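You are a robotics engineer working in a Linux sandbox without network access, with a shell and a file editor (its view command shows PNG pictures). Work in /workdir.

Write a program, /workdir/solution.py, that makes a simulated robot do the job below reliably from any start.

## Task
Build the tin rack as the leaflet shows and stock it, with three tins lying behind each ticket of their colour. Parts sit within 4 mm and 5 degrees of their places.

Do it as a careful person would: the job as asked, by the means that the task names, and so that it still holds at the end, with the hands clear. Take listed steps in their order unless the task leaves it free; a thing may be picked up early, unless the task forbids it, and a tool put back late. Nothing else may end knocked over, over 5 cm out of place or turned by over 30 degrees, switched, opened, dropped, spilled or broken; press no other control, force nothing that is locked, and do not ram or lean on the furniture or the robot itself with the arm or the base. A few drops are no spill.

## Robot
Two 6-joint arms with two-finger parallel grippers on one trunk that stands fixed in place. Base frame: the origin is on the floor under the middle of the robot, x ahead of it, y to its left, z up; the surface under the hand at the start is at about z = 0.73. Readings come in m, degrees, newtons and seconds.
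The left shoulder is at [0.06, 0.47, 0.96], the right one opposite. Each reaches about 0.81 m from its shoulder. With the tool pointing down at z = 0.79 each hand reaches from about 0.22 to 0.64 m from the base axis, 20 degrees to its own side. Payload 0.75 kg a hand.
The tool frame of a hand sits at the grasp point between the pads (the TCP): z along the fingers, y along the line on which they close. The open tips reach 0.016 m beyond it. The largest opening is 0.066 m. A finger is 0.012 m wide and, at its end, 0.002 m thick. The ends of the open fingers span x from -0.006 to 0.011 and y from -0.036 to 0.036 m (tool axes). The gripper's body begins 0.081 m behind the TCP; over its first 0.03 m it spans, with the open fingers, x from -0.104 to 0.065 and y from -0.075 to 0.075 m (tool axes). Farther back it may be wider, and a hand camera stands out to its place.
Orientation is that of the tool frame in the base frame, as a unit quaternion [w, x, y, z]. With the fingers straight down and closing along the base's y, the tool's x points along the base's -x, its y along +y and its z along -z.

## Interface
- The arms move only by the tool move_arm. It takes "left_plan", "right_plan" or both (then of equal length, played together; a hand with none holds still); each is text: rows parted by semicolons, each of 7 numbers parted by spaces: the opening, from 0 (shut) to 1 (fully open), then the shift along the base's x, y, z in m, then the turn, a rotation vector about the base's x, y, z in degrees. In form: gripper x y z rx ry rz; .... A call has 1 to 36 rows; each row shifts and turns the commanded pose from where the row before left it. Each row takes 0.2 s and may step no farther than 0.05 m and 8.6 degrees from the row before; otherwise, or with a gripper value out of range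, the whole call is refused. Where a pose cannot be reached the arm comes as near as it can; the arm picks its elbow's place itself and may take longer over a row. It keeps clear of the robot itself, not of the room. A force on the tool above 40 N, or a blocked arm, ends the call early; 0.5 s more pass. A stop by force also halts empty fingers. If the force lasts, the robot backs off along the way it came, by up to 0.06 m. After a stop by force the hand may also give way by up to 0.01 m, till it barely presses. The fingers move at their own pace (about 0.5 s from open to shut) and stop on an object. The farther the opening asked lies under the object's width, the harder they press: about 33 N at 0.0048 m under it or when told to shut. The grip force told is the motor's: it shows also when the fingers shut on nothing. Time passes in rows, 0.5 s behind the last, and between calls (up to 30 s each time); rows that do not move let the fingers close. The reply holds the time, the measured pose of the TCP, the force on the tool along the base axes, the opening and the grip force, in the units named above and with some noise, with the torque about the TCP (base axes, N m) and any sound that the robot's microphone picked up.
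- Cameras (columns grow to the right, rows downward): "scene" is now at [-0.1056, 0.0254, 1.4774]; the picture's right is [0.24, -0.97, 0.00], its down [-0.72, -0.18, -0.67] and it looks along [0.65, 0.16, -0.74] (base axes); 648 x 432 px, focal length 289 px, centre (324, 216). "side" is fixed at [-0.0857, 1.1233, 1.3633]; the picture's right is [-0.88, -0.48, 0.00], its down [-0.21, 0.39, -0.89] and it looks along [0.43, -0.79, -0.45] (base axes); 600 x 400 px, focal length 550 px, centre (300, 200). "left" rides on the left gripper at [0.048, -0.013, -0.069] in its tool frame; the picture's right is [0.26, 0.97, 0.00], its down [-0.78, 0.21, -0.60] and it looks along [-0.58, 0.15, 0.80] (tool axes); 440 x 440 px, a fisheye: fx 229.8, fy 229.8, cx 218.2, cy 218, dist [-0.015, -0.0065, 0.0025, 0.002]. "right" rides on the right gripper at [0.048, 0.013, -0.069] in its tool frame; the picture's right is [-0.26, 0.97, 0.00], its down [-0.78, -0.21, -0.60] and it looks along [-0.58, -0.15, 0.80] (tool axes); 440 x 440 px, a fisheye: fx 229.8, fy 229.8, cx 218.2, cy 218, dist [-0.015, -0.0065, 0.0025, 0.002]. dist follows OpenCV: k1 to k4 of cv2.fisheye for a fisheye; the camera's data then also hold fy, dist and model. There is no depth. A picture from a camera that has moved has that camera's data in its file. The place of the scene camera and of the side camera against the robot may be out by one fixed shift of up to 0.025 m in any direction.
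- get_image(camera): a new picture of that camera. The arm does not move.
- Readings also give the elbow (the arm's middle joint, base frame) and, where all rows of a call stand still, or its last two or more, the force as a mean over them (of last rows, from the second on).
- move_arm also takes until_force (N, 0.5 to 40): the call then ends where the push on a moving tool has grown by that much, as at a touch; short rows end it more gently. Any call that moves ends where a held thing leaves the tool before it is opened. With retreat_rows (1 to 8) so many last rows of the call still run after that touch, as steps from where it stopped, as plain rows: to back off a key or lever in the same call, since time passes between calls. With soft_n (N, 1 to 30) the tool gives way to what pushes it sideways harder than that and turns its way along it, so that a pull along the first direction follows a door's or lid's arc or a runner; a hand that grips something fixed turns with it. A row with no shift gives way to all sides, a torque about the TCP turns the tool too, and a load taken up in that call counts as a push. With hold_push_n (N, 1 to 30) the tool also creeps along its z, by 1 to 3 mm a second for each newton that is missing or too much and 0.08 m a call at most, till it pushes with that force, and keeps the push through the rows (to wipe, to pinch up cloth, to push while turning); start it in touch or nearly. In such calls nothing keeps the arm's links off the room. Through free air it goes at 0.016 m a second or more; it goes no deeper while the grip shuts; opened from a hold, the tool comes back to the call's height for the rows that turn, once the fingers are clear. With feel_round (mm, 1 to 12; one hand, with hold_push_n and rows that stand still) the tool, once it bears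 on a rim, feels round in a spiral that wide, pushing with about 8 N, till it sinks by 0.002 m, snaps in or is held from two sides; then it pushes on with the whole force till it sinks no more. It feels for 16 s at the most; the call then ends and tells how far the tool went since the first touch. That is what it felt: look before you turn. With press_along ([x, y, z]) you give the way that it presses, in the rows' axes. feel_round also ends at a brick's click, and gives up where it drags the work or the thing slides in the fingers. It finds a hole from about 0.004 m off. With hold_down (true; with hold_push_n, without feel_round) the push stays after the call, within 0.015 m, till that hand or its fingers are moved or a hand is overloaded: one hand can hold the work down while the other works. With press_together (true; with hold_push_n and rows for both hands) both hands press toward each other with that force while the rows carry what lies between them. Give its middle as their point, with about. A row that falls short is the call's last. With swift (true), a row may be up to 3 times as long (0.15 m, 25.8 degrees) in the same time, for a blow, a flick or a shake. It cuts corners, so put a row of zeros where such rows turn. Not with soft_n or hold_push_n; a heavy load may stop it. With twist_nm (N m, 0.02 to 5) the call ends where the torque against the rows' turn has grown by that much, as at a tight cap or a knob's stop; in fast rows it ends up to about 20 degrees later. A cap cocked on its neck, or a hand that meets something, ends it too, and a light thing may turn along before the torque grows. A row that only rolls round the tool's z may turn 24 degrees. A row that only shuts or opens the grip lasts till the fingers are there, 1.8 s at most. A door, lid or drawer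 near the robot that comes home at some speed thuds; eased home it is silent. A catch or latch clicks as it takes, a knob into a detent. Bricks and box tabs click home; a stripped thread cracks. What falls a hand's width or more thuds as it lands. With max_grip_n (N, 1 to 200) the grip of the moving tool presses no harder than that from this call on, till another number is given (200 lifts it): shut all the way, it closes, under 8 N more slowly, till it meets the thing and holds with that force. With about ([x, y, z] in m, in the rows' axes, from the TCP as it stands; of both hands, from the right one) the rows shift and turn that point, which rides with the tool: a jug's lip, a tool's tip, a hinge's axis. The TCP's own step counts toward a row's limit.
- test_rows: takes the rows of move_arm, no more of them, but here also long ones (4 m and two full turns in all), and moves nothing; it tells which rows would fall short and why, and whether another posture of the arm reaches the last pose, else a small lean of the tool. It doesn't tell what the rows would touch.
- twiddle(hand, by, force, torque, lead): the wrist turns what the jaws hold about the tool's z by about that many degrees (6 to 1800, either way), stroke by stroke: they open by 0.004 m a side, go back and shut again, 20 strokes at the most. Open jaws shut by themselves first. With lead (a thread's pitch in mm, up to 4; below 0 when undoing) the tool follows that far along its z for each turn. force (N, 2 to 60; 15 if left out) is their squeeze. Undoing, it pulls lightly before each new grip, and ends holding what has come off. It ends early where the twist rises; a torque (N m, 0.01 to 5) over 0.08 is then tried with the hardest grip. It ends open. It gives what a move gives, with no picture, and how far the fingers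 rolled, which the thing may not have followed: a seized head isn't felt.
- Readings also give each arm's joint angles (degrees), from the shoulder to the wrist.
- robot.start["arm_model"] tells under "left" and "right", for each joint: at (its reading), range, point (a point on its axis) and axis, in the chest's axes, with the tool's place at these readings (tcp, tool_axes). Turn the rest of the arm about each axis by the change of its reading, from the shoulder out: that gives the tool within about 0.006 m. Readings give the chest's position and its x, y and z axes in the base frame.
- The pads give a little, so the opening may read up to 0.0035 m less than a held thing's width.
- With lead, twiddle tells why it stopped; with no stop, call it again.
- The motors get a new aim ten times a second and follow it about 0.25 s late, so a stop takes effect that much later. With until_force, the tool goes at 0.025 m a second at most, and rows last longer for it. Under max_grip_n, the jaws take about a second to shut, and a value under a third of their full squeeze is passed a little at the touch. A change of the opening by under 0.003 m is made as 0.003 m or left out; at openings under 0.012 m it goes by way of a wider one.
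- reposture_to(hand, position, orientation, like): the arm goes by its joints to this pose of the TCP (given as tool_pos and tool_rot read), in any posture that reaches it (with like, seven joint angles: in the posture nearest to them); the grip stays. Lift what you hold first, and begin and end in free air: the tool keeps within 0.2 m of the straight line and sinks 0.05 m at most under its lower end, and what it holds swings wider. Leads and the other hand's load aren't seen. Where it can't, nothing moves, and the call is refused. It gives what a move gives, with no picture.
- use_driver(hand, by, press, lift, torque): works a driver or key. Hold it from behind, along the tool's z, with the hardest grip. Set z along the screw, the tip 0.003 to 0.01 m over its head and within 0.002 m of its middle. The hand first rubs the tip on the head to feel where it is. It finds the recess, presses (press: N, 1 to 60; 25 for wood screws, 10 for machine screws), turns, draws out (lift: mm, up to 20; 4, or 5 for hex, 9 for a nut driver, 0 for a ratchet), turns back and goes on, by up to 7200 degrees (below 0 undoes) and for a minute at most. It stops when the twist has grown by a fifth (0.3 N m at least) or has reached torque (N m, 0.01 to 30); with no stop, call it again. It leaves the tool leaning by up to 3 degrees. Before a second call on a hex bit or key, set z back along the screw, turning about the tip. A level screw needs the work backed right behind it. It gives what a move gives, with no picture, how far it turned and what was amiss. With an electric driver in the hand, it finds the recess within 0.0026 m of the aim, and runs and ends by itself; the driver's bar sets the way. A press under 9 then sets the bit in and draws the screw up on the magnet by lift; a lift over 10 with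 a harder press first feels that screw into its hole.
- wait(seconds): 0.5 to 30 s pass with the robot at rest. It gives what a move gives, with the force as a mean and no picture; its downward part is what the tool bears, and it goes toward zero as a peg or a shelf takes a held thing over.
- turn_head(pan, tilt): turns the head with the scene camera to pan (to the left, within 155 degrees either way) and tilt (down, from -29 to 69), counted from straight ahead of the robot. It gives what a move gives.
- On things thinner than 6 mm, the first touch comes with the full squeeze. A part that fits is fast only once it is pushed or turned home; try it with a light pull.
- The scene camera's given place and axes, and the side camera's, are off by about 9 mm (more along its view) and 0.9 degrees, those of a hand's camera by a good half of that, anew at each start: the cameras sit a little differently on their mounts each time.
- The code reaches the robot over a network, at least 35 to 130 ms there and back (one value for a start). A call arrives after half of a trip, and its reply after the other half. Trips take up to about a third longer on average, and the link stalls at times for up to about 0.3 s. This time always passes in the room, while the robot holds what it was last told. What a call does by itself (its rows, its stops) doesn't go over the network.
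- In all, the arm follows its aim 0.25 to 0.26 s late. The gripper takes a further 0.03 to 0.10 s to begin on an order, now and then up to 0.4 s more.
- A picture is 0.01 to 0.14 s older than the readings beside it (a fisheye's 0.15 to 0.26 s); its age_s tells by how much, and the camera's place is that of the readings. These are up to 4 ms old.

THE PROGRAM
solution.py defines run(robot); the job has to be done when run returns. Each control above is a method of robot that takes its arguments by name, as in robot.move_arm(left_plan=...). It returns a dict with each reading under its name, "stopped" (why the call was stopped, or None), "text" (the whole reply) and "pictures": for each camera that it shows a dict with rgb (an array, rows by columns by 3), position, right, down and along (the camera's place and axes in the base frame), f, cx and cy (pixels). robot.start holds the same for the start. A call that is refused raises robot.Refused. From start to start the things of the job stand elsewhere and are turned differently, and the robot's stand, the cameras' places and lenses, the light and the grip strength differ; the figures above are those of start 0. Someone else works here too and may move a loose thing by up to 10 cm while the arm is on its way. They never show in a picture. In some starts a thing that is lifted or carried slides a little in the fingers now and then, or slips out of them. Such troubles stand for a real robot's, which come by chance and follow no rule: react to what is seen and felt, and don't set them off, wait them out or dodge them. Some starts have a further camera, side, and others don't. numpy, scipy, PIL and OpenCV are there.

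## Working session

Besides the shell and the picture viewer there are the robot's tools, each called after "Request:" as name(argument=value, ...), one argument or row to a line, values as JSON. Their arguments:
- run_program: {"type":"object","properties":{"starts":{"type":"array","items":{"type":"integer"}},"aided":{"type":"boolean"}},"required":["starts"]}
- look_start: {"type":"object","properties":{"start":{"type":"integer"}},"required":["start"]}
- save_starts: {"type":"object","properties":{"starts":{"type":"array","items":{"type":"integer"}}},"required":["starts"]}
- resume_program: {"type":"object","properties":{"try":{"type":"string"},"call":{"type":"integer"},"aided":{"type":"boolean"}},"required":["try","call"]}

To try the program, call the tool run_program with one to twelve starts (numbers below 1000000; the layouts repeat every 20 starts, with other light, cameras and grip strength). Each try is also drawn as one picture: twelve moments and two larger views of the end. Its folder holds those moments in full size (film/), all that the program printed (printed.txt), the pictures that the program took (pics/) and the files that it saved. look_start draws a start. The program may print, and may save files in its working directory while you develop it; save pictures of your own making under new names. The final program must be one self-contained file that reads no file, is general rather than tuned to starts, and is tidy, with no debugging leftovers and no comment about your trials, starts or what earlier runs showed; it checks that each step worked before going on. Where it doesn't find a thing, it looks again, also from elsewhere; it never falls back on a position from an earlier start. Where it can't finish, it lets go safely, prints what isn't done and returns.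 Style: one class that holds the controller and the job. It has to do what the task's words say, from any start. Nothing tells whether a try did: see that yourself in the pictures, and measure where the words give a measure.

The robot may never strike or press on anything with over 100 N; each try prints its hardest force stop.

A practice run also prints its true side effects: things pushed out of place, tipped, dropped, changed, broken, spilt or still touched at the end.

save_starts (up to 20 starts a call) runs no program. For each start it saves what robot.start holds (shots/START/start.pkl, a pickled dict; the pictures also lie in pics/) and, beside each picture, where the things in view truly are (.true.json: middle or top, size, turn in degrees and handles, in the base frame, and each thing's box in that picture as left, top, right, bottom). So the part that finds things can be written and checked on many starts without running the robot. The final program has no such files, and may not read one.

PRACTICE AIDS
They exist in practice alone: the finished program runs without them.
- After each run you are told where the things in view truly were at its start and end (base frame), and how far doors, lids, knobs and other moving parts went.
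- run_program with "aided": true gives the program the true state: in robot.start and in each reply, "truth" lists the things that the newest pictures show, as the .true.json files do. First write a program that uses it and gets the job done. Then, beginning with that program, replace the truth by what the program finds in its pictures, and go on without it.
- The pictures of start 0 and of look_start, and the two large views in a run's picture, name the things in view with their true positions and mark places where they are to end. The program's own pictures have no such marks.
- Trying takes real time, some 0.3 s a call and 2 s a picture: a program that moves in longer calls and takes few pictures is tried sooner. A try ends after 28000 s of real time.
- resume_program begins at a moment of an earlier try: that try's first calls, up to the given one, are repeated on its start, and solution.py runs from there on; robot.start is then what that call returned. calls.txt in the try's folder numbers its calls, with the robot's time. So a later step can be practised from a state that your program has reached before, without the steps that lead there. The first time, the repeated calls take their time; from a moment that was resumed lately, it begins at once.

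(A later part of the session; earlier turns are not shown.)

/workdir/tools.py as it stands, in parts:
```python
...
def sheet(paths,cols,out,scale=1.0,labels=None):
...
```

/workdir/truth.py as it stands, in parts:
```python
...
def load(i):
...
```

```bash
cd /workdir && cat kin.py vis0.py eng.py shapes0.py lib0.py tools.py truth.py
```

```text
import numpy as np
from scipy.spatial.transform import Rotation as Rot
DOWN=np.diag([-1.,1.,-1.])
def q2R(q): return Rot.from_quat([q[1],q[2],q[3],q[0]]).as_matrix()
def rz(d): return Rot.from_euler('z',d,degrees=True).as_matrix()
def ry(d): return Rot.from_euler('y',d,degrees=True).as_matrix()
def rx(d): return Rot.from_euler('x',d,degrees=True).as_matrix()
SH={'left':np.array([0.06,0.47,0.96]),'right':np.array([0.06,-0.47,0.96])}
def wrist_dist(h,p,R): return np.linalg.norm(np.array(p)-0.1997*R[:,2]-SH[h])
class Arm:
    def __init__(s,m,chest):
        k=[0,1,3,4,5,6]
        s.at=np.array(m['at'])[k]; s.P=np.array(m['point'])[k]+chest; s.A=np.array(m['axis'])[k]
        s.A/=np.linalg.norm(s.A,axis=1)[:,None]
        s.rng=np.array(m['range'])[k]
        s.tcp=np.array(m['tcp'])+chest; s.R=Rot.from_matrix(np.array(m['tool_axes']).T).as_matrix()
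    def fk(s,q,jac=False):
        R=np.eye(3);t=np.zeros(3);ax=[];pt=[]
        for i in range(6):
            ax.append(R@s.A[i]);pt.append(R@s.P[i]+t)
            r=Rot.from_rotvec(s.A[i]*np.radians(q[i]-s.at[i])).as_matrix()
            t=t+R@(s.P[i]-r@s.P[i]);R=R@r
        p=R@s.tcp+t
        if jac:
            ax=np.array(ax);pt=np.array(pt)
            return p,R@s.R,np.vstack([np.cross(ax,p-pt).T,ax.T]),ax,pt
        return p,R@s.R
import numpy as np, cv2, pickle, glob
from kin import *
def T_(R=np.eye(3),p=(0,0,0)):
    T=np.eye(4);T[:3,:3]=R;T[:3,3]=p;return T
def ap(T,P): return np.asarray(P)@T[:3,:3].T+T[:3,3]
inv=np.linalg.inv
def ex(d): return T_(Rot.from_rotvec(d[3:]).as_matrix(),d[:3])
def lg(T): return np.r_[T[:3,3],Rot.from_matrix(T[:3,:3]).as_rotvec()]
class Cam:
    def __init__(s,pic):
        s.rgb=pic['rgb'];s.f=pic['f'];s.c=np.array([pic['cx'],pic['cy']]);s.k=pic.get('dist')
        s.T0=T_(Rot.from_matrix(np.array([pic['right'],pic['down'],pic['along']]).T).as_matrix(),pic['position'])
        s.T=s.T0.copy()
    def pix(s,P):
        if s.k is None: return P[...,:2]/np.maximum(P[...,2:],1e-3)*s.f+s.c
        r=np.hypot(P[...,0],P[...,1])+1e-12;t=np.arctan2(r,P[...,2]);t2=t*t;k=s.k
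        return P[...,:2]*(s.f*t*(1+t2*(k[0]+t2*(k[1]+t2*(k[2]+t2*k[3]))))/r)[...,None]+s.c
    def proj(s,P): return s.pix(ap(inv(s.T),P))
    def ray(s,uv):
        d=(np.asarray(uv,float)-s.c)/s.f
        if s.k is None: v=np.concatenate([d,np.ones(d.shape[:-1]+(1,))],-1);return v/np.linalg.norm(v,axis=-1,keepdims=True)
        r=np.linalg.norm(d,axis=-1)+1e-12;t=r.copy();k=s.k
        for _ in range(6):
            t2=t*t;t=r/(1+t2*(k[0]+t2*(k[1]+t2*(k[2]+t2*k[3]))))
        return np.concatenate([d*(np.sin(t)/r)[...,None],np.cos(t)[...,None]],-1)
def rectify(cam,T,ur,vr,res,grid=0.01):
    """plane z=0 of frame T; picture right = +x(T), up = +y(T)"""
    u=np.arange(ur[0],ur[1],res);v=np.arange(vr[1],vr[0],-res)
    U,V=np.meshgrid(u,v);uv=cam.proj(ap(T,np.stack([U,V,0*U],-1))).astype(np.float32)
    im=cv2.remap(cv2.cvtColor(cam.rgb,cv2.COLOR_RGB2BGR),uv[...,0],uv[...,1],cv2.INTER_CUBIC)
    if grid:
        for a in np.arange(np.ceil(ur[0]/grid),ur[1]/grid):
            x=int(round((a*grid-ur[0])/res));cv2.line(im,(x,0),(x,6),(0,255,255),1);im[::int(round(grid/res/2)),min(x,im.shape[1]-1)]=(255,255,0)
            if a%2==0: cv2.putText(im,'%d'%round(a*grid*1000),(x-10,18),0,0.38,(0,255,255),1)
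        for a in np.arange(np.ceil(vr[0]/grid),vr[1]/grid):
            y=int(round((vr[1]-a*grid)/res));cv2.line(im,(0,y),(6,y),(0,255,255),1)
            if a%2==0: cv2.putText(im,'%d'%round(a*grid*1000),(8,y+4),0,0.38,(0,255,255),1)
    return im
"""development version of the edge fitter (parametric shapes)"""
from vis0 import *
from scipy.spatial import ConvexHull
class Shape:
    def __init__(s): s.E=[];s.solids=[];s.sv=[]
    def edge(s,a,b,f1,f2,dark=0,smooth=0):
        # f1,f2: vectors from the edge across the two faces; dark=+1: face 1 darker, -1: face 2 darker
        s.E.append(np.r_[a,b,f1,f2,dark,smooth])
    def solid(s,V): s.sv.append(np.array(V,float))
    def prism(s,poly,axis,lo,hi,solid=True,skip=(),smooth=0):
        poly=np.array(poly,float);n=len(poly)
        def P(q,w): return np.insert(q,axis,w)
        area=np.sum(poly[:,0]*np.roll(poly[:,1],-1)-poly[:,1]*np.roll(poly[:,0],-1))
        for i in range(n):
            a,b,z=poly[i],poly[(i+1)%n],poly[i-1];d=(b-a)/np.linalg.norm(b-a)
            inn=np.array([-d[1],d[0]])*np.sign(area)*0.008
            if i not in skip:
                for w,o in((lo,hi),(hi,lo)): s.edge(P(a,w),P(b,w),P(inn,0),P([0,0.],o-w))
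            s.edge(P(a,lo),P(a,hi),P(b-a,0),P(z-a,0),0,smooth)
        if solid: s.solid([P(q,w) for q in poly for w in(lo,hi)])
    def box(s,lo,hi,**k): s.prism([(lo[0],lo[1]),(hi[0],lo[1]),(hi[0],hi[1]),(lo[0],hi[1])],2,lo[2],hi[2],**k)
    def rect(s,x0,x1,y0,y1,z,dark=0,sides=(0,1,2,3)):
        c=[(x0,y0),(x1,y0),(x1,y1),(x0,y1)];w=[(0,y1-y0,0),(x0-x1,0,0),(0,y0-y1,0),(x1-x0,0,0)]
        for i in sides:
            f=np.array(w[i],float);u=f/np.linalg.norm(f)
            s.edge((*c[i],z),(*c[(i+1)%4],z),u*min(0.008,np.linalg.norm(f)),-u*0.008,dark)
    def done(s,hull=True):
        s.E=np.array(s.E)
        if hull:
            for V in s.sv:
                s.solids.append(np.unique(ConvexHull(V).equations.round(7),axis=0))
        return s
def hidden(eye,P,bodies):
    out=np.zeros(len(P),bool)
    for sh,T in bodies:
        Ti=inv(T);e=ap(Ti,eye);Q=ap(Ti,P)
        for H in sh.solids:
            d0=H[:,:3]@e+H[:,3]+0.0004;d1=Q@H[:,:3].T+H[:,3]+0.0004
            with np.errstate(divide='ignore',invalid='ignore'): t=d0/(d0-d1)
            miss=((d0>0)&(d1>0)).any(1)
            tin=np.where((d0>0)&(d1<=0),t,0).max(1);tout=np.where((d0<=0)&(d1>0),t,1).min(1)
            out|=~miss&(tin<tout)
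    return out
def prep(cam):
    if hasattr(cam,'im'): return
    cam.im=cv2.GaussianBlur(cam.rgb.astype(np.float32),(0,0),0.6)
    g=cam.im.max(2);h,w=g.shape
    m=np.ones((h,w),bool)
    if cam.k is not None:
        v,u=np.mgrid[:h,:w];m=np.hypot(u-cam.c[0],v-cam.c[1])<232
        sat=g-cam.im.min(2)
        d=((sat<0.3*g+3)&(g<130)).astype(np.uint8)
        d=cv2.morphologyEx(d,cv2.MORPH_OPEN,np.ones((7,7),np.uint8))
        n,lab,st,_=cv2.connectedComponentsWithStats(d)
        d=np.isin(lab,[i for i in range(1,n) if st[i,4]>1500]).astype(np.uint8)
        m&=cv2.dilate(d,np.ones((9,9),np.uint8))==0
    m[:3]=m[-3:]=False;m[:,:3]=m[:,-3:]=False
    cam.ok=m
def samples(cam,sh,T,bodies,step=4.,minw=2.5):
    prep(cam);E=sh.E;M=inv(cam.T)@T
    a=cam.pix(ap(M,E[:,:3]));b=cam.pix(ap(M,E[:,3:6]));m=cam.pix(ap(M,(E[:,:3]+E[:,3:6])/2))
    ln=np.linalg.norm(a-m,axis=1)+np.linalg.norm(b-m,axis=1)
    n=np.minimum(ln//step,80).astype(int);idx=np.repeat(np.arange(len(E)),n)
    t=(np.arange(len(idx))-np.repeat(np.cumsum(n)-n,n)+1.0)/(n[idx]+1.0)
    e=E[idx];d=e[:,3:6]-e[:,:3];P=e[:,:3]+d*t[:,None];C=ap(M,P);uv=cam.pix(C)
    tg=cam.pix(ap(M,P+d*0.01))-uv;tg/=np.linalg.norm(tg,axis=1)[:,None]+1e-12;nn=np.c_[-tg[:,1],tg[:,0]]
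    w1=np.sum((cam.pix(ap(M,P+e[:,6:9]))-uv)*nn,1);w2=np.sum((cam.pix(ap(M,P+e[:,9:12]))-uv)*nn,1)
    sil=w1*w2>0
    keep=np.where(sil,np.maximum(abs(w1),abs(w2))>1.5,(np.minimum(abs(w1),abs(w2))>minw)&(e[:,13]==0))
    h,w=cam.ok.shape;ui=np.round(uv).astype(int)
    keep&=(ui[:,0]>=0)&(ui[:,0]<w)&(ui[:,1]>=0)&(ui[:,1]<h)&(C[:,2]>0.005)
    keep[keep]=cam.ok[ui[keep,1],ui[keep,0]]
    keep[keep]=~hidden(cam.T[:3,3],ap(T,P[keep]),bodies)
    pol=-e[:,12]*np.sign(w1)
    return dict(idx=idx[keep],t=t[keep],P=P[keep],uv=uv[keep],n=nn[keep],pol=pol[keep])
def profile(cam,S,R,h=0.5):
    o=np.arange(-R-1,R+1.01,h);n=S['n'];tg=np.c_[n[:,1],-n[:,0]];v=0
    for k in(-1.3,0,1.3):
        q=(S['uv'][:,None]+n[:,None]*o[None,:,None]+k*tg[:,None]).astype(np.float32)
        v=v+cv2.remap(cam.im,q[...,0],q[...,1],cv2.INTER_CUBIC,borderMode=cv2.BORDER_REPLICATE)/3
    k=int(round(0.5/h));g=v[:,2*k:]-v[:,:-2*k];mid=v[:,k:-k]
    mag=np.linalg.norm(g,axis=2)
    mag=np.where(g.sum(2)*S['pol'][:,None]<0,0,mag)
    return o[k:-k],mag,mid.mean((1,2))
def match(cam,S,R,sig):
    o,mag,lev=profile(cam,S,R)
    pk=(mag[:,1:-1]>=mag[:,:-2])&(mag[:,1:-1]>mag[:,2:])
    rel=mag[:,1:-1]/(lev[:,None]+30)
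    st=rel/(rel+0.08)
    sc=pk*st*np.exp(-0.5*(o[1:-1]/sig)**2)
    j=sc.argmax(1);i=np.arange(len(j));l,c,r=mag[i,j],mag[i,j+1],mag[i,j+2]
    off=o[j+1]+0.5*np.clip(0.5*(l-r)/np.minimum(l-2*c+r,-1e-6),-0.5,0.5)
    w=np.where((sc[i,j]>0)&(rel[i,j]>0.025),st[i,j],0)
    return off,w
def draw(cam,bodies,scale=2,flip=True,extra=()):
    im=cv2.resize(cv2.cvtColor(cam.rgb,cv2.COLOR_RGB2BGR),None,fx=scale,fy=scale,interpolation=cv2.INTER_CUBIC)
    for sh,T in bodies:
        S=samples(cam,sh,T,list(bodies)+list(extra),step=3,minw=0.5)
        for u in (S['uv']+0.5)*scale-0.5:
            x,y=np.round(u).astype(int);im[y:y+1+(scale>2),x:x+1+(scale>2)]=(255,255,0)
            if scale<=2: im[y,min(x+1,im.shape[1]-1)]=(255,255,0)
    return cv2.rotate(im,cv2.ROTATE_180) if flip and cam.k is not None else im
def orient_maps(cam,sig):
    prep(cam)
    if not hasattr(cam,'om'):
        L=np.log(cv2.GaussianBlur(cam.im,(0,0),0.8)+25)
        gx=cv2.Sobel(L,cv2.CV_32F,1,0,scale=1/8);gy=cv2.Sobel(L,cv2.CV_32F,0,1,scale=1/8)
        xx=(gx*gx).sum(2);yy=(gy*gy).sum(2);xy=(gx*gy).sum(2)
        mag=np.sqrt(xx+yy);ang=0.5*np.arctan2(2*xy,xx-yy);st=mag**2/(mag**2+0.06**2)*cam.ok
        cam.om=[(st*np.cos(ang-k*np.pi/12)**16).astype(np.float32) for k in range(12)]
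    r=int(2*sig)+1;ker=cv2.getStructuringElement(cv2.MORPH_ELLIPSE,(r,r))
    return np.array([cv2.GaussianBlur(cv2.dilate(m,ker),(0,0),max(sig*0.6,0.5)) for m in cam.om])
def coarse(cam,bodies,sp,sr,rng=np.random.default_rng(0),N=1500,sigs=(8,5,3,2,1.2)):
    T0=cam.T.copy();mean=np.zeros(6);Lc=np.diag([sp]*3+[sr]*3);L0=Lc.copy()
    for sig in sigs:
        cam.T=T0@ex(mean);P=[];n=[]
        for sh,T in bodies:
            S=samples(cam,sh,T,bodies,step=8);P.append(ap(T,S['P']));n.append(S['n'])
        P=np.vstack(P);n=np.vstack(n);b=np.round(np.arctan2(n[:,1],n[:,0])/np.pi*12).astype(int)%12
        M=orient_maps(cam,sig);uv=cam.proj(P)
        J=np.stack([(cam.pix(ap(inv(T0@ex(mean+e*1e-4)),P))-uv)/1e-4 for e in np.eye(6)],-1)
        m0=mean.copy()
        for it in range(2):
            D=mean+rng.standard_normal((N,6))@Lc.T
            q=np.round(uv+np.einsum('ijk,nk->nij',J,D-m0)).astype(int)
            sc=M[b,np.clip(q[...,1],0,M.shape[1]-1),np.clip(q[...,0],0,M.shape[2]-1)].mean(1)-0.004*((D/np.diag(L0))**2).sum(1)
            top=D[np.argsort(-sc)[:N//30]];mean=top.mean(0);Lc=np.linalg.cholesky(1.5*np.cov(top.T)+1e-3*L0@L0)
    cam.T=T0@ex(mean);return sc.max()
def bundle(cams,scene,par,free,iters=((5,3),(4,2),(3,1.5),(2,1),(2,0.8),(2,0.8)),sp=0.02,sr=0.06,verbose=True,fixcam=False):
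    """scene(par,hull)-> list of (Shape,T); free: dict name->prior sigma"""
    names=list(free);K=len(names);par=dict(par);p0=np.array([par[k] for k in names]);Tp=[c.T.copy() for c in cams]
    for R,sig in iters:
        B=scene(par,True);Bd=[scene({**par,k:par[k]+1e-2},False) for k in names]
        n=K+6*len(cams);H=np.zeros((n,n));g=np.zeros(n);stat=[]
        for ci,cam in enumerate(cams):
            Js=[];rs=[];ws=[]
            for bi,(sh,T) in enumerate(B):
                S=samples(cam,sh,T,B)
                if len(S['t'])==0: continue
                off,w=match(cam,S,R,sig);W=ap(T,S['P']);J=np.zeros((len(w),K+6))
                for k in range(K):
                    s2,T2=Bd[k][bi];e=s2.E[S['idx']];W2=ap(T2,e[:,:3]+(e[:,3:6]-e[:,:3])*S['t'][:,None])
                    if abs(W2-W).max()>1e-9: J[:,k]=np.sum((cam.proj(W2)-S['uv'])*S['n'],1)/1e-2
                for k in range(6): J[:,K+k]=np.sum((cam.pix(ap(inv(cam.T@ex(np.eye(6)[k]*1e-5)),W))-S['uv'])*S['n'],1)/1e-5
                Js.append(J);rs.append(off);ws.append(w/(1+(off/(0.6*sig))**2))
            if not Js: stat.append((0,0));Js=[np.zeros((1,K+6))];rs=[np.zeros(1)];ws=[np.zeros(1)]
            J=np.vstack(Js);r=np.concatenate(rs);w=np.concatenate(ws)*2
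            ix=np.r_[:K,K+6*ci:K+6*ci+6];H[np.ix_(ix,ix)]+=J.T@(J*w[:,None]);g[ix]+=J.T@(w*r)
            pw=1/np.array([sp]*3+[sr]*3)**2*(1e8 if fixcam else 1);H[ix[K:],ix[K:]]+=pw;g[ix[K:]]-=pw*lg(inv(Tp[ci])@cam.T)
            stat.append((len(r),round(float(np.mean((abs(r)<0.8)&(w>0))),2)))
        pw=1/np.array([free[k] for k in names])**2;H[range(K),range(K)]+=pw;g[:K]-=pw*(np.array([par[k] for k in names])-p0)
        d=np.linalg.solve(H,g)
        for k in range(K): par[names[k]]+=d[k]
        for ci,cam in enumerate(cams): cam.T=cam.T@ex(d[K+6*ci:K+6*ci+6])
    sd=np.sqrt(np.diag(inv(H)))
    if verbose: print(stat);print(', '.join('%s=%.2f(%.2f)'%(k,par[k],sd[i]) for i,k in enumerate(names)))
    return par
from eng import *
m=1e-3
def base(p,hull=True):
    s=Shape();Y=0.135
    s.box((-0.1237,-Y,0),(0.120,Y,0.016))
    for k in(-1,0,1): s.rect(-0.108,0.108,(k*81-25.5)*m,(k*81+25.5)*m,0.016)
    for k in(-1.5,-.5,.5,1.5):
        for x in(-65,45): s.rect((x-20.5)*m,(x+20.5)*m,(k*81-3.3)*m,(k*81+3.3)*m,0.016,dark=1)
    s.rect(-0.1237,-0.1124,-Y,Y,0.016,dark=-1,sides=(1,))
    return s.done(hull)
def divider(p,hull=True):
    s=Shape();t=p['dt']/2*m;xn=p['xn'];h=p['h1'];w=p['nw']/2;tl=p['tl']/2;td=p['td']
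    poly=[(p['x0'],0),(-65-tl,0),(-65-tl,-td),(-65+tl,-td),(-65+tl,0),(45-tl,0),(45-tl,-td),(45+tl,-td),(45+tl,0),(p['x1'],0),(p['x1'],h),
          (xn+p['cw'],h),(xn+w,h-p['cd']),(xn+w,h-p['nd']),(xn-w,h-p['nd']),(xn-w,h-p['cd']),(xn-p['cw'],h),(p['xt'],h),(p['xf'],p['hf']),(p['x0'],p['hc'])]
    s.prism(np.array(poly)*m,1,-t,t,solid=False)
    for q in([poly[i] for i in(0,19,18,17,16,15)]+[(xn-w,0)],[poly[i] for i in(9,10,11,12)]+[(xn+w,0)],[(xn-8,0),(xn+8,0),(xn-8,h-p['nd']),(xn+8,h-p['nd'])],poly[1:5],poly[5:9]):
        s.solid([(a*m,y,b*m) for a,b in q for y in(-t,t)])
    return s.done(hull)
def ramp(p,hull=True):
    s=Shape();L=107.5;li=-L+p['lt']
    poly=[(-L,0),(L,0),(L,p['rb']),(li,p['rf']),(li,p['lh']),(-L,p['lh'])]
    s.prism(np.array(poly)*m,1,-.025,.025,solid=False)
    s.solid([(a*m,y,b*m) for a,b in[(li,0),(L,0),(L,p['rb']),(li,p['rf'])] for y in(-.025,.025)])
    s.solid([(a*m,y,b*m) for a in(-L,li) for b in(0,p['lh']) for y in(-.025,.025)])
    s.rect((p['sx']-p['sw']/2)*m,(p['sx']+p['sw']/2)*m,-p['sl']/2*m,p['sl']/2*m,p['sz']*m,dark=1)
    return s.done(hull)
def header(p,hull=True):
    s=Shape();t=p['ht']/2*m;Y=p['hl']/2;poly=[(-Y,0)];w=p['hnw']/2
    for k in(-1.5,-.5,.5,1.5):
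        y=k*81;poly+=[(y-p['hcw'],0),(y-w,p['hcd']),(y-w,p['hnd']),(y+w,p['hnd']),(y+w,p['hcd']),(y+p['hcw'],0)]
    poly+=[(Y,0),(Y,p['hh']),(-Y,p['hh'])]
    s.prism(np.array(poly)*m,0,-t,t,solid=False)
    s.solid([(x,y*m,z*m) for x in(-t,t) for y in(-Y,Y) for z in(p['hnd'],p['hh'])])
    for a,b in((-Y,-127),(-116,-46),(-35,35),(46,116),(127,Y)): s.solid([(x,y*m,z*m) for x in(-t,t) for y in(a,b) for z in(0,p['hh'])])
    c=[(-p['ll']/2,p['l0']),(p['ll']/2,p['l0']),(p['ll']/2,p['l1']),(-p['ll']/2,p['l1'])];inn=[(0,0,1),(0,-1,0),(0,0,-1),(0,1,0)]
    for i in range(4): s.edge((-t-2e-4,*np.array(c[i])*m),(-t-2e-4,*np.array(c[(i+1)%4])*m),np.array(inn[i])*.005,-np.array(inn[i])*.005,1)
    return s.done(hull)
def ticket(p,hull=True):
    s=Shape();s.box((-.001,-.02,0),(.001,.02,.036));return s.done(hull)
def tin(p,hull=True):
    s=Shape();a=np.arange(24)*np.pi/12;s.prism(np.c_[np.cos(a),np.sin(a)]*.0265,1,-.035,.035,smooth=1);return s.done(hull)
P0=dict(dt=6,xn=102,h1=85,nw=6.6,tl=40,td=9,x0=-108,x1=120,cw=6,cd=6,nd=19,xt=76,xf=-90,hf=54,hc=42,
 lt=12,rb=48,rf=16,lh=58,sx=-102,sw=3,sl=41,sz=57,ht=6,hl=270,hnw=6.6,hcw=6,hcd=6,hnd=18,hh=58,ll=200,l0=34,l1=52)
import numpy as np, pickle, time
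from scipy.spatial.transform import Rotation as Rot
DOWN=np.diag([-1.,1.,-1.])
def q2R(q): return Rot.from_quat([q[1],q[2],q[3],q[0]]).as_matrix()
def rz(d): return Rot.from_euler('z',d,degrees=True).as_matrix()
def ry(d): return Rot.from_euler('y',d,degrees=True).as_matrix()
def rx(d): return Rot.from_euler('x',d,degrees=True).as_matrix()
class C:
    def __init__(s,robot):
        s.r=robot; s.last=robot.start; s.log=[]
        s.cmd={h:(np.array(s.last[h+'_tool_pos']),q2R(s.last[h+'_tool_rot'])) for h in('left','right')}
        s.g={'left':1.,'right':1.}
    def pose(s,h): return np.array(s.last[h+'_tool_pos']),q2R(s.last[h+'_tool_rot'])
    def goto(s,h,p,R,g=None,step=0.04,hold=1,**kw):
        p0,R0=s.cmd[h]
        if g is not None: s.g[h]=g
        d=np.array(p)-p0; w=Rot.from_matrix(R@R0.T).as_rotvec(degrees=True)
        n=int(max(1,np.ceil(np.linalg.norm(d)/step),np.ceil(np.linalg.norm(w)/8)))
        rows=[[s.g[h],*(d/n),*(w/n)]]*n+[[s.g[h],0,0,0,0,0,0]]*hold
        s.last=s.r.move_arm(**{h+'_plan':';'.join(' '.join('%.6f'%v for v in r) for r in rows)},**kw)
        s.cmd[h]=(np.array(p,float),R)
        pm,Rm=s.pose(h)
        print(h,'goto',np.round(p,4),'err',np.round((pm-p)*1000,1),np.round(Rot.from_matrix(Rm@R.T).as_rotvec(degrees=True),2),'F',s.last[h+'_contact_force'],'stop',s.last['stopped'],list(s.last['pictures']),'t',s.last['t'])
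        return s.last
    def snap(s,cam,tag):
        r=s.r.get_image(camera=cam)
        s.log.append(dict(tag=tag,cam=cam,pic=r['pictures'][cam],state={k:v for k,v in s.last.items() if k not in('pictures','text')},reply={k:v for k,v in r.items() if k!='pictures'}))
        return r
    def save(s): pickle.dump(s.log,open('log.pkl','wb'))
import cv2, numpy as np, json, pickle
def crop(path, box, scale, out):
    im=cv2.imread(path)
    l,t,r,b=box
    c=cv2.resize(im[t:b,l:r],None,fx=scale,fy=scale,interpolation=cv2.INTER_CUBIC)
    cv2.imwrite(out,c)
def sheet(paths,cols,out,scale=1.0,labels=None):
    ims=[cv2.imread(p) if isinstance(p,str) else p for p in paths]
    ims=[cv2.resize(i,None,fx=scale,fy=scale,interpolation=cv2.INTER_CUBIC if scale>1 else cv2.INTER_AREA) for i in ims]
    h=max(i.shape[0] for i in ims); w=max(i.shape[1] for i in ims)
    rows=(len(ims)+cols-1)//cols
    S=np.zeros((rows*h,cols*w,3),np.uint8)
    for k,i in enumerate(ims):
        S[(k//cols)*h:(k//cols)*h+i.shape[0],(k%cols)*w:(k%cols)*w+i.shape[1]]=i
        if labels: cv2.putText(S,str(labels[k]),((k%cols)*w+4,(k//cols)*h+16),cv2.FONT_HERSHEY_SIMPLEX,0.55,(0,255,255),2)
    cv2.imwrite(out,S)
import json,pickle
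def load(i):
    s=pickle.load(open(f'shots/{i}/start.pkl','rb'))
    T={}
    for c in ['scene','left','right','side']:
        try:
            for t in json.load(open(f'shots/{i}/pics/000_{c}.true.json'))['things']:
                T[(t['name'],tuple(t['centre']))]=t
        except Exception as e: pass
    return s,[T[k] for k in sorted(T)]
```

View /workdir/start0/pics/000_scene.png

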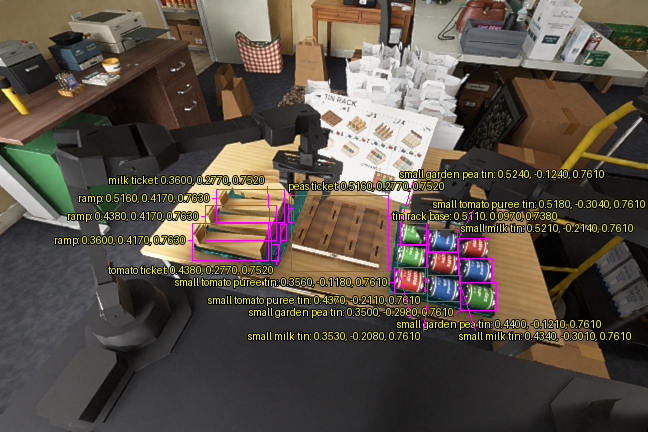

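```bash
cd /workdir && cat solution.py && python -c "
import pickle,cv2
from tools import *
L=pickle.load(open('runs/003_start1/log.pkl','rb'))
print([(i,l['tag'],l['cam']) for i,l in enumerate(L)])
ims=[cv2.rotate(cv2.cvtColor(L[i]['pic']['rgb'],cv2.COLOR_RGB2BGR),cv2.ROTATE_180) for i in (2,5,14,17,20,22,25,32,34,36,38,12)]
sheet(ims,4,'v/a.png',1.0,[2,5,14,17,20,22,25,32,34,36,38,12])
"
```

```text
import numpy as np
from scipy.spatial.transform import Rotation as Rot
DOWN=np.diag([-1.,1.,-1.])
def q2R(q): return Rot.from_quat([q[1],q[2],q[3],q[0]]).as_matrix()
def rz(d): return Rot.from_euler('z',d,degrees=True).as_matrix()
def ry(d): return Rot.from_euler('y',d,degrees=True).as_matrix()
def rx(d): return Rot.from_euler('x',d,degrees=True).as_matrix()
SH={'left':np.array([0.06,0.47,0.96]),'right':np.array([0.06,-0.47,0.96])}
def wrist_dist(h,p,R): return np.linalg.norm(np.array(p)-0.1997*R[:,2]-SH[h])
class Arm:
    def __init__(s,m,chest):
        k=[0,1,3,4,5,6]
        s.at=np.array(m['at'])[k]; s.P=np.array(m['point'])[k]+chest; s.A=np.array(m['axis'])[k]
        s.A/=np.linalg.norm(s.A,axis=1)[:,None]
        s.rng=np.array(m['range'])[k]
        s.tcp=np.array(m['tcp'])+chest; s.R=Rot.from_matrix(np.array(m['tool_axes']).T).as_matrix()
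    def fk(s,q,jac=False):
        R=np.eye(3);t=np.zeros(3);ax=[];pt=[]
        for i in range(6):
            ax.append(R@s.A[i]);pt.append(R@s.P[i]+t)
            r=Rot.from_rotvec(s.A[i]*np.radians(q[i]-s.at[i])).as_matrix()
            t=t+R@(s.P[i]-r@s.P[i]);R=R@r
        p=R@s.tcp+t
        if jac:
            ax=np.array(ax);pt=np.array(pt)
            return p,R@s.R,np.vstack([np.cross(ax,p-pt).T,ax.T]),ax,pt
        return p,R@s.R
import pickle
def run(robot):
    st={'last':robot.start};log=[]
    A={h:Arm(robot.start['arm_model'][h],np.array(robot.start['chest position'])) for h in('left','right')}
    def q_(h): return np.array(st['last'][h+'_joint angles'])[[0,1,3,4,5,6]]
    cmd={h:(np.array(robot.start[h+'_tool_pos']),q2R(robot.start[h+'_tool_rot'])) for h in A};G={'left':1.,'right':1.}
    def go(tg,tag,hold=0,nmin=1):
        D={h:(np.array(tg[h][0])-cmd[h][0],Rot.from_matrix(tg[h][1]@cmd[h][1].T).as_rotvec(degrees=True)) for h in tg}
        n=int(max(nmin,*[np.ceil(max(np.linalg.norm(d)/0.04,np.linalg.norm(w)/8)) for d,w in D.values()]))
        kw={h+'_plan':';'.join(' '.join('%.7f'%v for v in r) for r in [[G[h],*(d/n),*(w/n)]]*n+[[G[h],0,0,0,0,0,0]]*hold) for h,(d,w) in D.items()}
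        st['last']=robot.move_arm(**kw)
        for h in tg: cmd[h]=(np.array(tg[h][0],float),tg[h][1])
        log.append(dict(tag=tag,cmd=dict(cmd),state={k:v for k,v in st['last'].items() if k!='pictures'}))
    def snap(c,tag):
        log.append(dict(tag=tag,cam=c,pic=robot.get_image(camera=c)['pictures'][c],state={k:v for k,v in st['last'].items() if k!='pictures'}))
    R=ry(-25)@DOWN
    go({'left':([0.42,0.14,0.90],R),'right':([0.42,-0.14,0.90],R)},'pos',hold=1)
    q0={h:A[h].fk(q_(h)) and q_(h) for h in A}
    seq=list(np.arange(0,2.6,0.5))+[2.6,2.7,2.8,2.85,2.9]+list(np.arange(2.6,-1.1,-0.3))+[-1.0,-1.0,1.5,-1.0,0.5,-1.0]
    for s in seq: go({h:A[h].fk(q0[h]+s*np.array([-1,-1,1,1,1,1])) for h in A},'joint',hold=0 if s not in(-1.0,) else 2)
    for s in (0,0.01,0.02,0.02,0.015,0.01,0.005,0,-0.005,-0.01):
        go({'left':([0.42,0.14,0.90+s],R),'right':([0.42,-0.14,0.90+s],R)},'z')
    if robot.start['head pan, tilt'][0]==6.7:
        # one hand looks at the other
        go({'left':([0.40,0.06,0.93],DOWN),'right':([0.36,-0.20,1.0],DOWN)},'pos')
        go({'right':([0.40,-0.10,1.0],rz(90)@ry(-45)@DOWN)},'pos',hold=1);snap('right','hand')
        go({'left':([0.40,0.06,0.93],rz(-45)@DOWN)},'pos',hold=1);snap('right','hand')
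        go({'left':([0.40,0.08,0.93],rz(-90)@DOWN)},'pos',hold=1);snap('right','hand')
        G['left']=0.0
        go({'left':([0.40,0.08,0.93],rz(-90)@DOWN)},'pos',hold=3);snap('right','hand');snap('left','fing')
        for g in(0.2,0.4,0.6):
            G['left']=g;go({'left':([0.40,0.08,0.93],rz(-90)@DOWN)},'pos',hold=2);snap('left','fing')
    pickle.dump(log,open('log.pkl','wb'))
[(0, 'leaf', 'left'), (1, 'leaf', 'left'), (2, 'base', 'left'), (3, 'base', 'left'), (4, 'base', 'left'), (5, 'base', 'left'), (6, 'base', 'left'), (7, 'base', 'left'), (8, 'base', 'left'), (9, 'base', 'left'), (10, 'base', 'left'), (11, 'base', 'left'), (12, 'base', 'left'), (13, 'base', 'left'), (14, 'tick', 'left'), (15, 'tick', 'left'), (16, 'tick', 'left'), (17, 'lip', 'left'), (18, 'lip', 'left'), (19, 'lip', 'left'), (20, 'ramp', 'left'), (21, 'ramp', 'left'), (22, 'div', 'left'), (23, 'div', 'left'), (24, 'div', 'left'), (25, 'div', 'left'), (26, 'div', 'left'), (27, 'leaf', 'right'), (28, 'base', 'right'), (29, 'base', 'right'), (30, 'base', 'right'), (31, 'base', 'right'), (32, 'tins', 'right'), (33, 'tins', 'right'), (34, 'head', 'right'), (35, 'head', 'right'), (36, 'head', 'right'), (37, 'head', 'right'), (38, 'head', 'right'), (39, 'head', 'right'), (40, 'a', 'scene'), (41, 'a', 'side')]
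```

View /workdir/v/a.png

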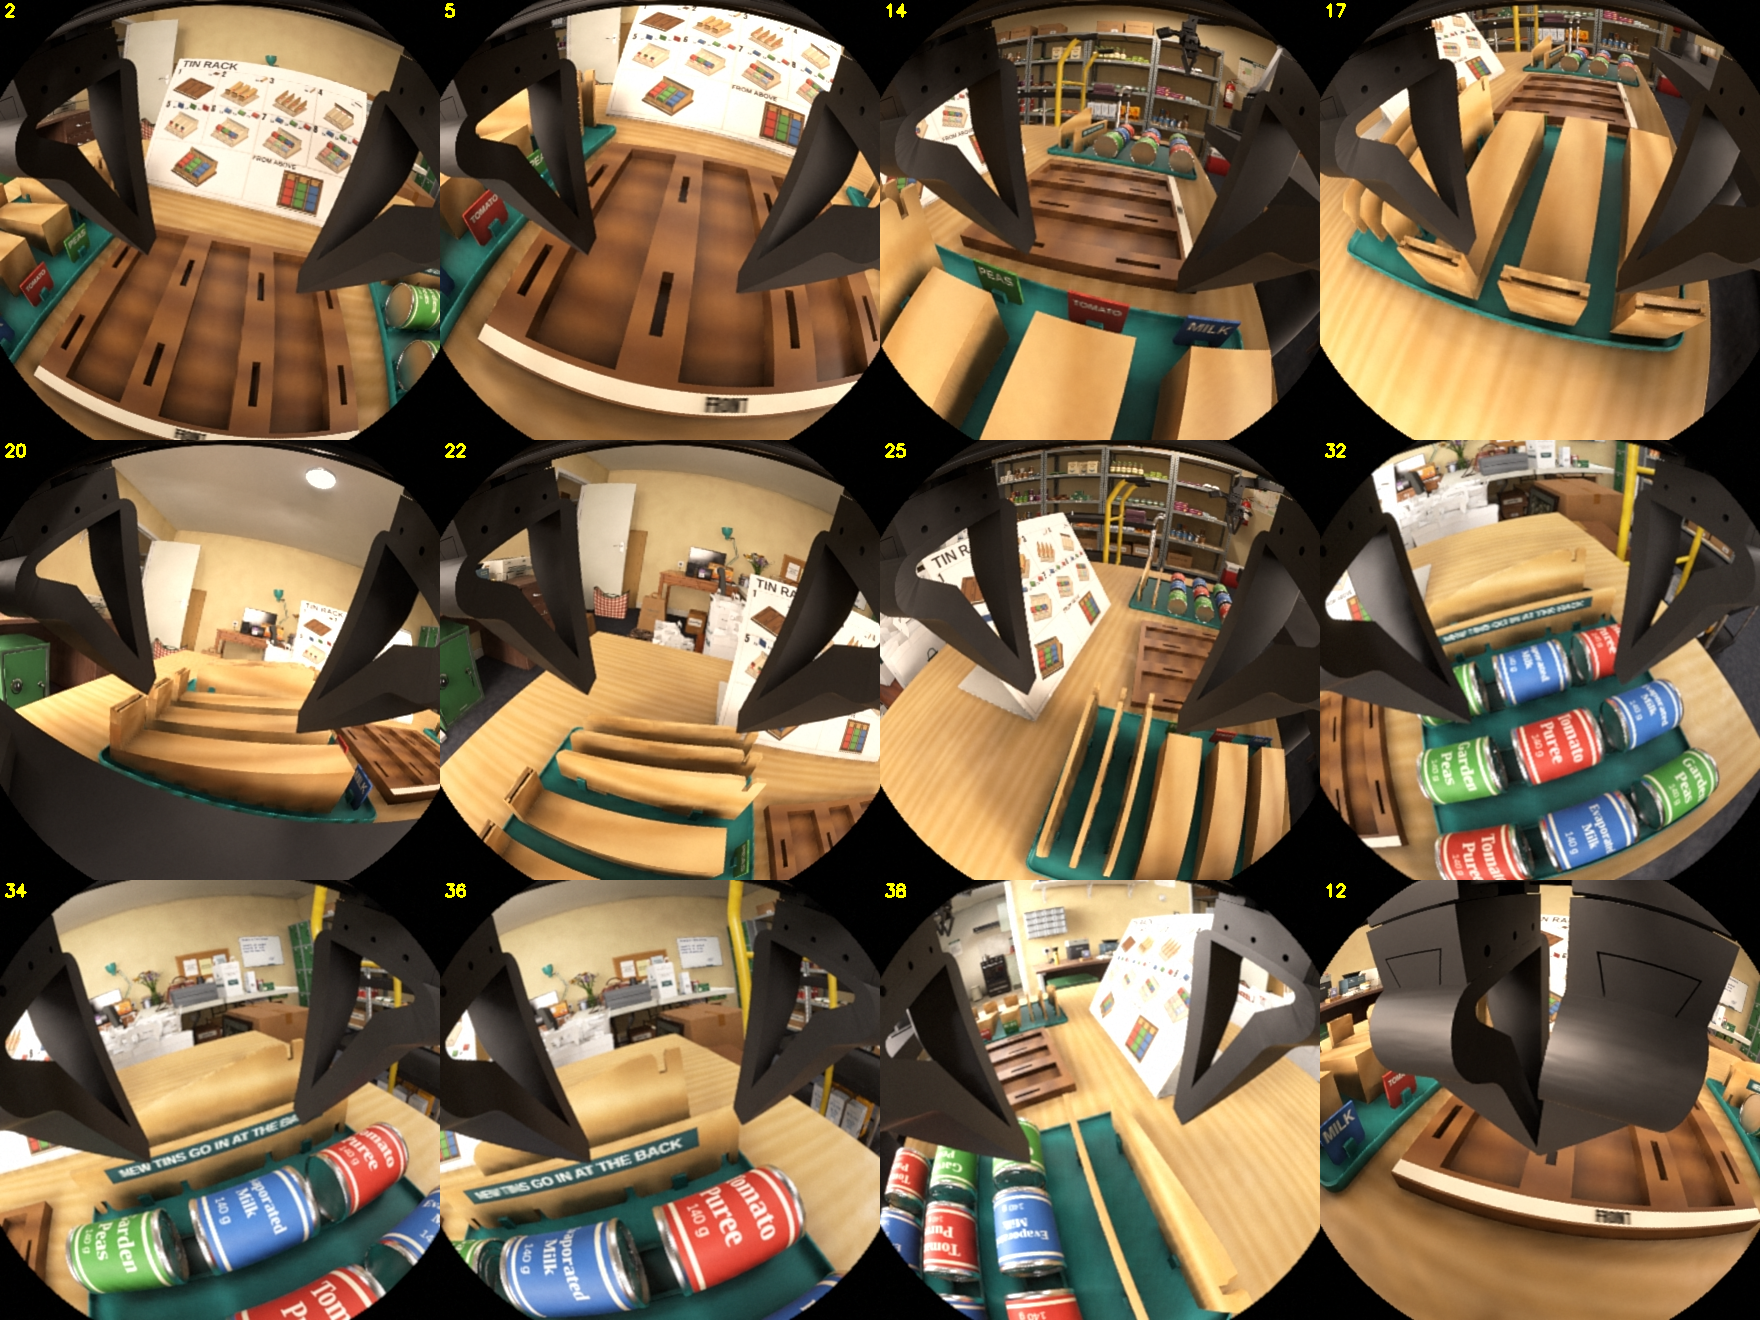

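View /workdir/start0/pics/000_side.png

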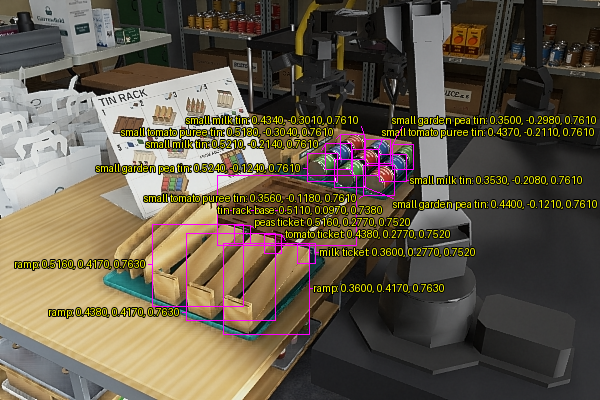

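```bash
cd /workdir && cat a_fric.py a_grip.py m_kin.py && python -c "
import pickle,numpy as np
from truth import *
np.set_printoptions(precision=5,suppress=True,linewidth=200)
s,T=load(1)
print(s['arm_model'])
p=s['pictures']['left'];print({k:v for k,v in p.items() if k!='rgb'})
p=s['pictures']['scene'];print({k:v for k,v in p.items() if k!='rgb'})
for t in T: print(t)
"
```

```text
from kin import *
import pickle,sys,glob
np.set_printoptions(linewidth=200,suppress=True)
def ik(A,p,R,q):
    q=q.copy()
    for i in range(8):
        p1,R1,J,_,_=A.fk(q,True);e=np.r_[p-p1,Rot.from_matrix(R@R1.T).as_rotvec()];q+=np.degrees(np.linalg.solve(J,e))
    return q,J
if __name__=='__main__':
  d=sys.argv[1];h=sys.argv[2];L=pickle.load(open(d+'/log.pkl','rb'));s=pickle.load(open('shots/%s/start.pkl'%d.split('start')[1],'rb'))
  A=Arm(s['arm_model'][h],np.array(s['chest position']))
  for l in L:
    if 'cmd' not in l or l['tag']=='pos': continue
    st=l['state'];q=np.array(st[h+'_joint angles'])[[0,1,3,4,5,6]]
    qm,J=ik(A,np.array(st[h+'_tool_pos']),q2R(st[h+'_tool_rot']),q);qc,_=ik(A,*l['cmd'][h],q)
    tau=J.T@np.r_[st[h+'_contact_force'],st[h+'_ft_torque']]
    print(l['tag'],st['t'],'%.2f'%qc[1],(qc-qm).round(2),(qm-q).round(2),tau.round(2))
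from shapes0 import *
from tools import *
L=pickle.load(open('runs/004_start1/log.pkl','rb'));s=pickle.load(open('shots/1/start.pkl','rb'))
A={h:Arm(s['arm_model'][h],np.array(s['chest position'])) for h in('left','right')}
X={'left':np.array([ 0.21,-0.37,0.65,0.53,-2.35,-0.42,1.56,3.08,-0.01,-0.45,-0.05,-0.05]),'right':np.array([-0.66,-1.4,1.08,2.36,-0.83,3.41,1.22,-5.6,3.76,0.1,-0.2,-0.05])}
def tool(h,st):
    q=np.array(st[h+'_joint angles'])[[0,1,3,4,5,6]];p,R=A[h].fk(q+X[h][:6]);return T_(R,p)
def cam(l):
    h=l['cam'];c=Cam(l['pic']);q=np.array(l['state'][h+'_joint angles'])[[0,1,3,4,5,6]];p0,R0=A[h].fk(q);x=X[h]
    c.T=tool(h,l['state'])@inv(T_(R0,p0))@c.T0@ex(np.r_[x[6:9]*1e-3,np.radians(x[9:12])]);return c
P=[l for l in L if 'pic' in l]
if __name__=='__main__':
    ims=[]
    def gam(i): return ((i/255.)**0.6*255).astype(np.uint8)
    for k,R,off in((0,[[1,0,0],[0,0,1],[0,-1,0]],(0,-0.036,0)),(0,[[1,0,0],[0,0,1],[0,-1,0]],(0,0,0)),(2,[[0,0,-1],[1,0,0],[0,-1,0]],(0,0,0)),(3,[[0,0,-1],[1,0,0],[0,-1,0]],(0,0,0))):
        ims.append(gam(rectify(cam(P[k]),tool('left',P[k]['state'])@T_(np.array(R),off),(-0.13,0.1) if k==0 else (-0.1,0.1),(-0.03,0.2),0.0005)))
    sheet(ims,4,'v/a.png')
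    print([l['state']['left_finger_gap'] for l in P])
from eng import *
from scipy.optimize import least_squares
L=pickle.load(open('runs/003_start1/log.pkl','rb'));s=pickle.load(open('shots/1/start.pkl','rb'))
p,Ts=pickle.load(open('fit_base.pkl','rb'))
A={h:Arm(s['arm_model'][h],np.array(s['chest position'])) for h in('left','right')}
def pred(k,x):
    l=L[k];h=l['cam'];q=np.array(l['state'][h+'_joint angles'])[[0,1,3,4,5,6]];x=x[3:15] if h=='left' else x[15:27]
    p0,R0=A[h].fk(q);p1,R1=A[h].fk(q+x[:6])
    return T_(R1,p1)@inv(T_(R0,p0))@Cam(l['pic']).T0@ex(np.r_[x[6:9]*1e-3,np.radians(x[9:12])])
def res(x):
    W=T_(p=[0.437,0.041,0])@T_(rz(x[2]),[x[0]*1e-3,x[1]*1e-3,0])@T_(p=[-0.437,-0.041,0]);r=[]
    for k,T in Ts.items():
        P=pred(k,x);T=W@T
        r+=[*((T[:3,3]-P[:3,3])*1000),*(Rot.from_matrix(T[:3,:3]@P[:3,:3].T).as_rotvec(degrees=True)*3)]
    return np.r_[r,x[:3]/[.7,.7,.3]*.5,x[3:]/np.tile([3]*6+[4]*3+[.5]*3,2)*.5]
o=least_squares(res,np.zeros(27));print(o.x[:3].round(2),o.x[3:15].round(2),o.x[15:].round(2))
for k,r in zip(Ts,o.fun[:6*len(Ts)].reshape(-1,6)): print(k,r[:3].round(1),(r[3:]/3).round(2),L[k]['state'][L[k]['cam']+'_joint angles'])
pickle.dump({k:pred(k,o.x) for k in range(40)},open('fit_cams.pkl','wb'))
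{'left': {'at': [53.05, 22.62, 0.0, 71.02, 0.01, 87.71, 52.77], 'range': [[-175.0, 175.0], [-104.0, 70.0], [0.0, 0.0], [2.0, 178.0], [-175.0, 175.0], [-105.0, 126.0], [-175.0, 175.0]], 'point': [[0.06, 0.47, -0.048], [0.06, 0.47, 0.0], [0.06, 0.47, 0.0], [0.1624, 0.3339, 0.254], [0.2824, 0.1744, 0.2413], [0.3424, 0.0946, 0.235], [0.3409, 0.0966, 0.1303]], 'axis': [[0.0, 0.0, -1.0], [0.7992, 0.6011, 0.0], [0.0, 0.0, 0.0], [0.7992, 0.6011, 0.0], [-0.5999, 0.7975, 0.0634], [0.7991, 0.6011, -0.0002], [0.0144, -0.0187, 0.9997]], 'slides': [False, False, False, False, False, False, False], 'tcp': [0.3396, 0.0983, 0.0353], 'tool_axes': [[-0.9999, 0.0039, 0.0136], [0.0041, 0.9998, 0.0186], [-0.0136, 0.0187, -0.9997]]}, 'right': {'at': [51.13, 11.9, 0.0, 79.24, -0.06, 90.13, 50.86], 'range': [[-175.0, 175.0], [-104.0, 70.0], [0.0, 0.0], [2.0, 178.0], [-175.0, 175.0], [-105.0, 126.0], [-175.0, 175.0]], 'point': [[0.06, -0.47, -0.0481], [0.06, -0.47, 0.0], [0.06, -0.47, 0.0], [0.1354, -0.3765, 0.2813], [0.2609, -0.2208, 0.2773], [0.3236, -0.1429, 0.2753], [0.3223, -0.1448, 0.1706]], 'axis': [[0.0, 0.0, 1.0], [-0.7786, 0.6275, 0.0], [0.0, 0.0, 0.0], [-0.7786, 0.6275, 0.0], [0.6274, 0.7784, -0.0199], [-0.7786, 0.6275, -0.001], [-0.013, -0.0178, -0.9998]], 'slides': [False, False, False, False, False, False, False], 'tcp': [0.3211, -0.1465, 0.0756], 'tool_axes': [[-0.9999, -0.0038, 0.0123], [-0.004, 0.9998, -0.0178], [-0.0123, -0.0178, -0.9998]]}}
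{'position': array([0.2916, 0.0848, 1.066 ]), 'right': array([-0.2503,  0.9679,  0.0215]), 'down': array([0.7852, 0.19  , 0.5893]), 'along': array([ 0.5663,  0.1644, -0.8077]), 'f': 229.8, 'cx': 218.2, 'cy': 218.0, 'fy': 229.8, 'dist': array([-0.015 , -0.0065,  0.0025,  0.002 ]), 'model': 'fisheye', 'age_s': 0.171}
{'position': array([-0.0988,  0.0128,  1.4838]), 'right': array([ 0.1165, -0.9932,  0.    ]), 'down': array([-0.6931, -0.0813, -0.7162]), 'along': array([ 0.7114,  0.0834, -0.6979]), 'f': 282.6, 'cx': 324.0, 'cy': 216.0, 'age_s': 0.026}
{'name': 'milk ticket', 'centre': [0.31, 0.227, 0.752], 'size': [0.04, 0.002, 0.036], 'yaw': 0.0, 'tilt': 0, 'foot_top_z': [0.734, 0.77], 'box': [359, 263, 387, 290]}
{'name': 'peas ticket', 'centre': [0.466, 0.227, 0.752], 'size': [0.04, 0.002, 0.036], 'yaw': 0.0, 'tilt': 0, 'foot_top_z': [0.734, 0.77], 'box': [262, 245, 285, 271]}
{'name': 'ramp', 'centre': [0.31, 0.367, 0.763], 'size': [0.05, 0.215, 0.058], 'yaw': 180.0, 'tilt': 0, 'foot_top_z': [0.734, 0.792], 'box': [283, 262, 385, 400]}
{'name': 'ramp', 'centre': [0.388, 0.367, 0.763], 'size': [0.05, 0.215, 0.058], 'yaw': 180.0, 'tilt': 0, 'foot_top_z': [0.734, 0.792], 'box': [216, 252, 330, 387]}
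{'name': 'ramp', 'centre': [0.466, 0.367, 0.763], 'size': [0.05, 0.215, 0.058], 'yaw': 180.0, 'tilt': 0, 'foot_top_z': [0.734, 0.792], 'box': [156, 243, 279, 369]}
{'name': 'small garden pea tin', 'centre': [0.299, -0.379, 0.761], 'size': [0.07, 0.054, 0.054], 'yaw': -92.0, 'tilt': 0, 'foot_top_z': [0.734, 0.788], 'box': [434, 145, 459, 170]}
{'name': 'small garden pea tin', 'centre': [0.39, -0.202, 0.761], 'size': [0.07, 0.054, 0.054], 'yaw': -92.0, 'tilt': 0, 'foot_top_z': [0.734, 0.788], 'box': [373, 161, 406, 193]}
{'name': 'small garden pea tin', 'centre': [0.474, -0.205, 0.761], 'size': [0.07, 0.054, 0.054], 'yaw': -92.0, 'tilt': 0, 'foot_top_z': [0.734, 0.788], 'box': [336, 156, 370, 188]}
{'name': 'small milk tin', 'centre': [0.302, -0.289, 0.761], 'size': [0.07, 0.054, 0.054], 'yaw': -92.0, 'tilt': 0, 'foot_top_z': [0.734, 0.788], 'box': [424, 155, 453, 181]}
{'name': 'small milk tin', 'centre': [0.383, -0.382, 0.761], 'size': [0.07, 0.054, 0.054], 'yaw': -92.0, 'tilt': 0, 'foot_top_z': [0.734, 0.788], 'box': [400, 142, 425, 167]}
{'name': 'small milk tin', 'centre': [0.47, -0.295, 0.761], 'size': [0.07, 0.054, 0.054], 'yaw': -92.0, 'tilt': 0, 'foot_top_z': [0.734, 0.788], 'box': [353, 147, 382, 175]}
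{'name': 'small tomato puree tin', 'centre': [0.306, -0.199, 0.761], 'size': [0.07, 0.054, 0.054], 'yaw': -92.0, 'tilt': 0, 'foot_top_z': [0.734, 0.788], 'box': [412, 165, 445, 199]}
{'name': 'small tomato puree tin', 'centre': [0.386, -0.292, 0.761], 'size': [0.07, 0.054, 0.054], 'yaw': -92.0, 'tilt': 0, 'foot_top_z': [0.734, 0.788], 'box': [388, 151, 416, 179]}
{'name': 'small tomato puree tin', 'centre': [0.467, -0.385, 0.761], 'size': [0.07, 0.054, 0.054], 'yaw': -92.0, 'tilt': 0, 'foot_top_z': [0.734, 0.788], 'box': [365, 138, 392, 164]}
{'name': 'tin rack base', 'centre': [0.437, 0.041, 0.738], 'size': [0.27, 0.245, 0.016], 'yaw': -86.0, 'tilt': 0, 'foot_top_z': [0.73, 0.746], 'box': [238, 190, 410, 268]}
{'name': 'tomato ticket', 'centre': [0.388, 0.227, 0.752], 'size': [0.04, 0.002, 0.036], 'yaw': 0.0, 'tilt': 0, 'foot_top_z': [0.734, 0.77], 'box': [310, 254, 334, 281]}
```

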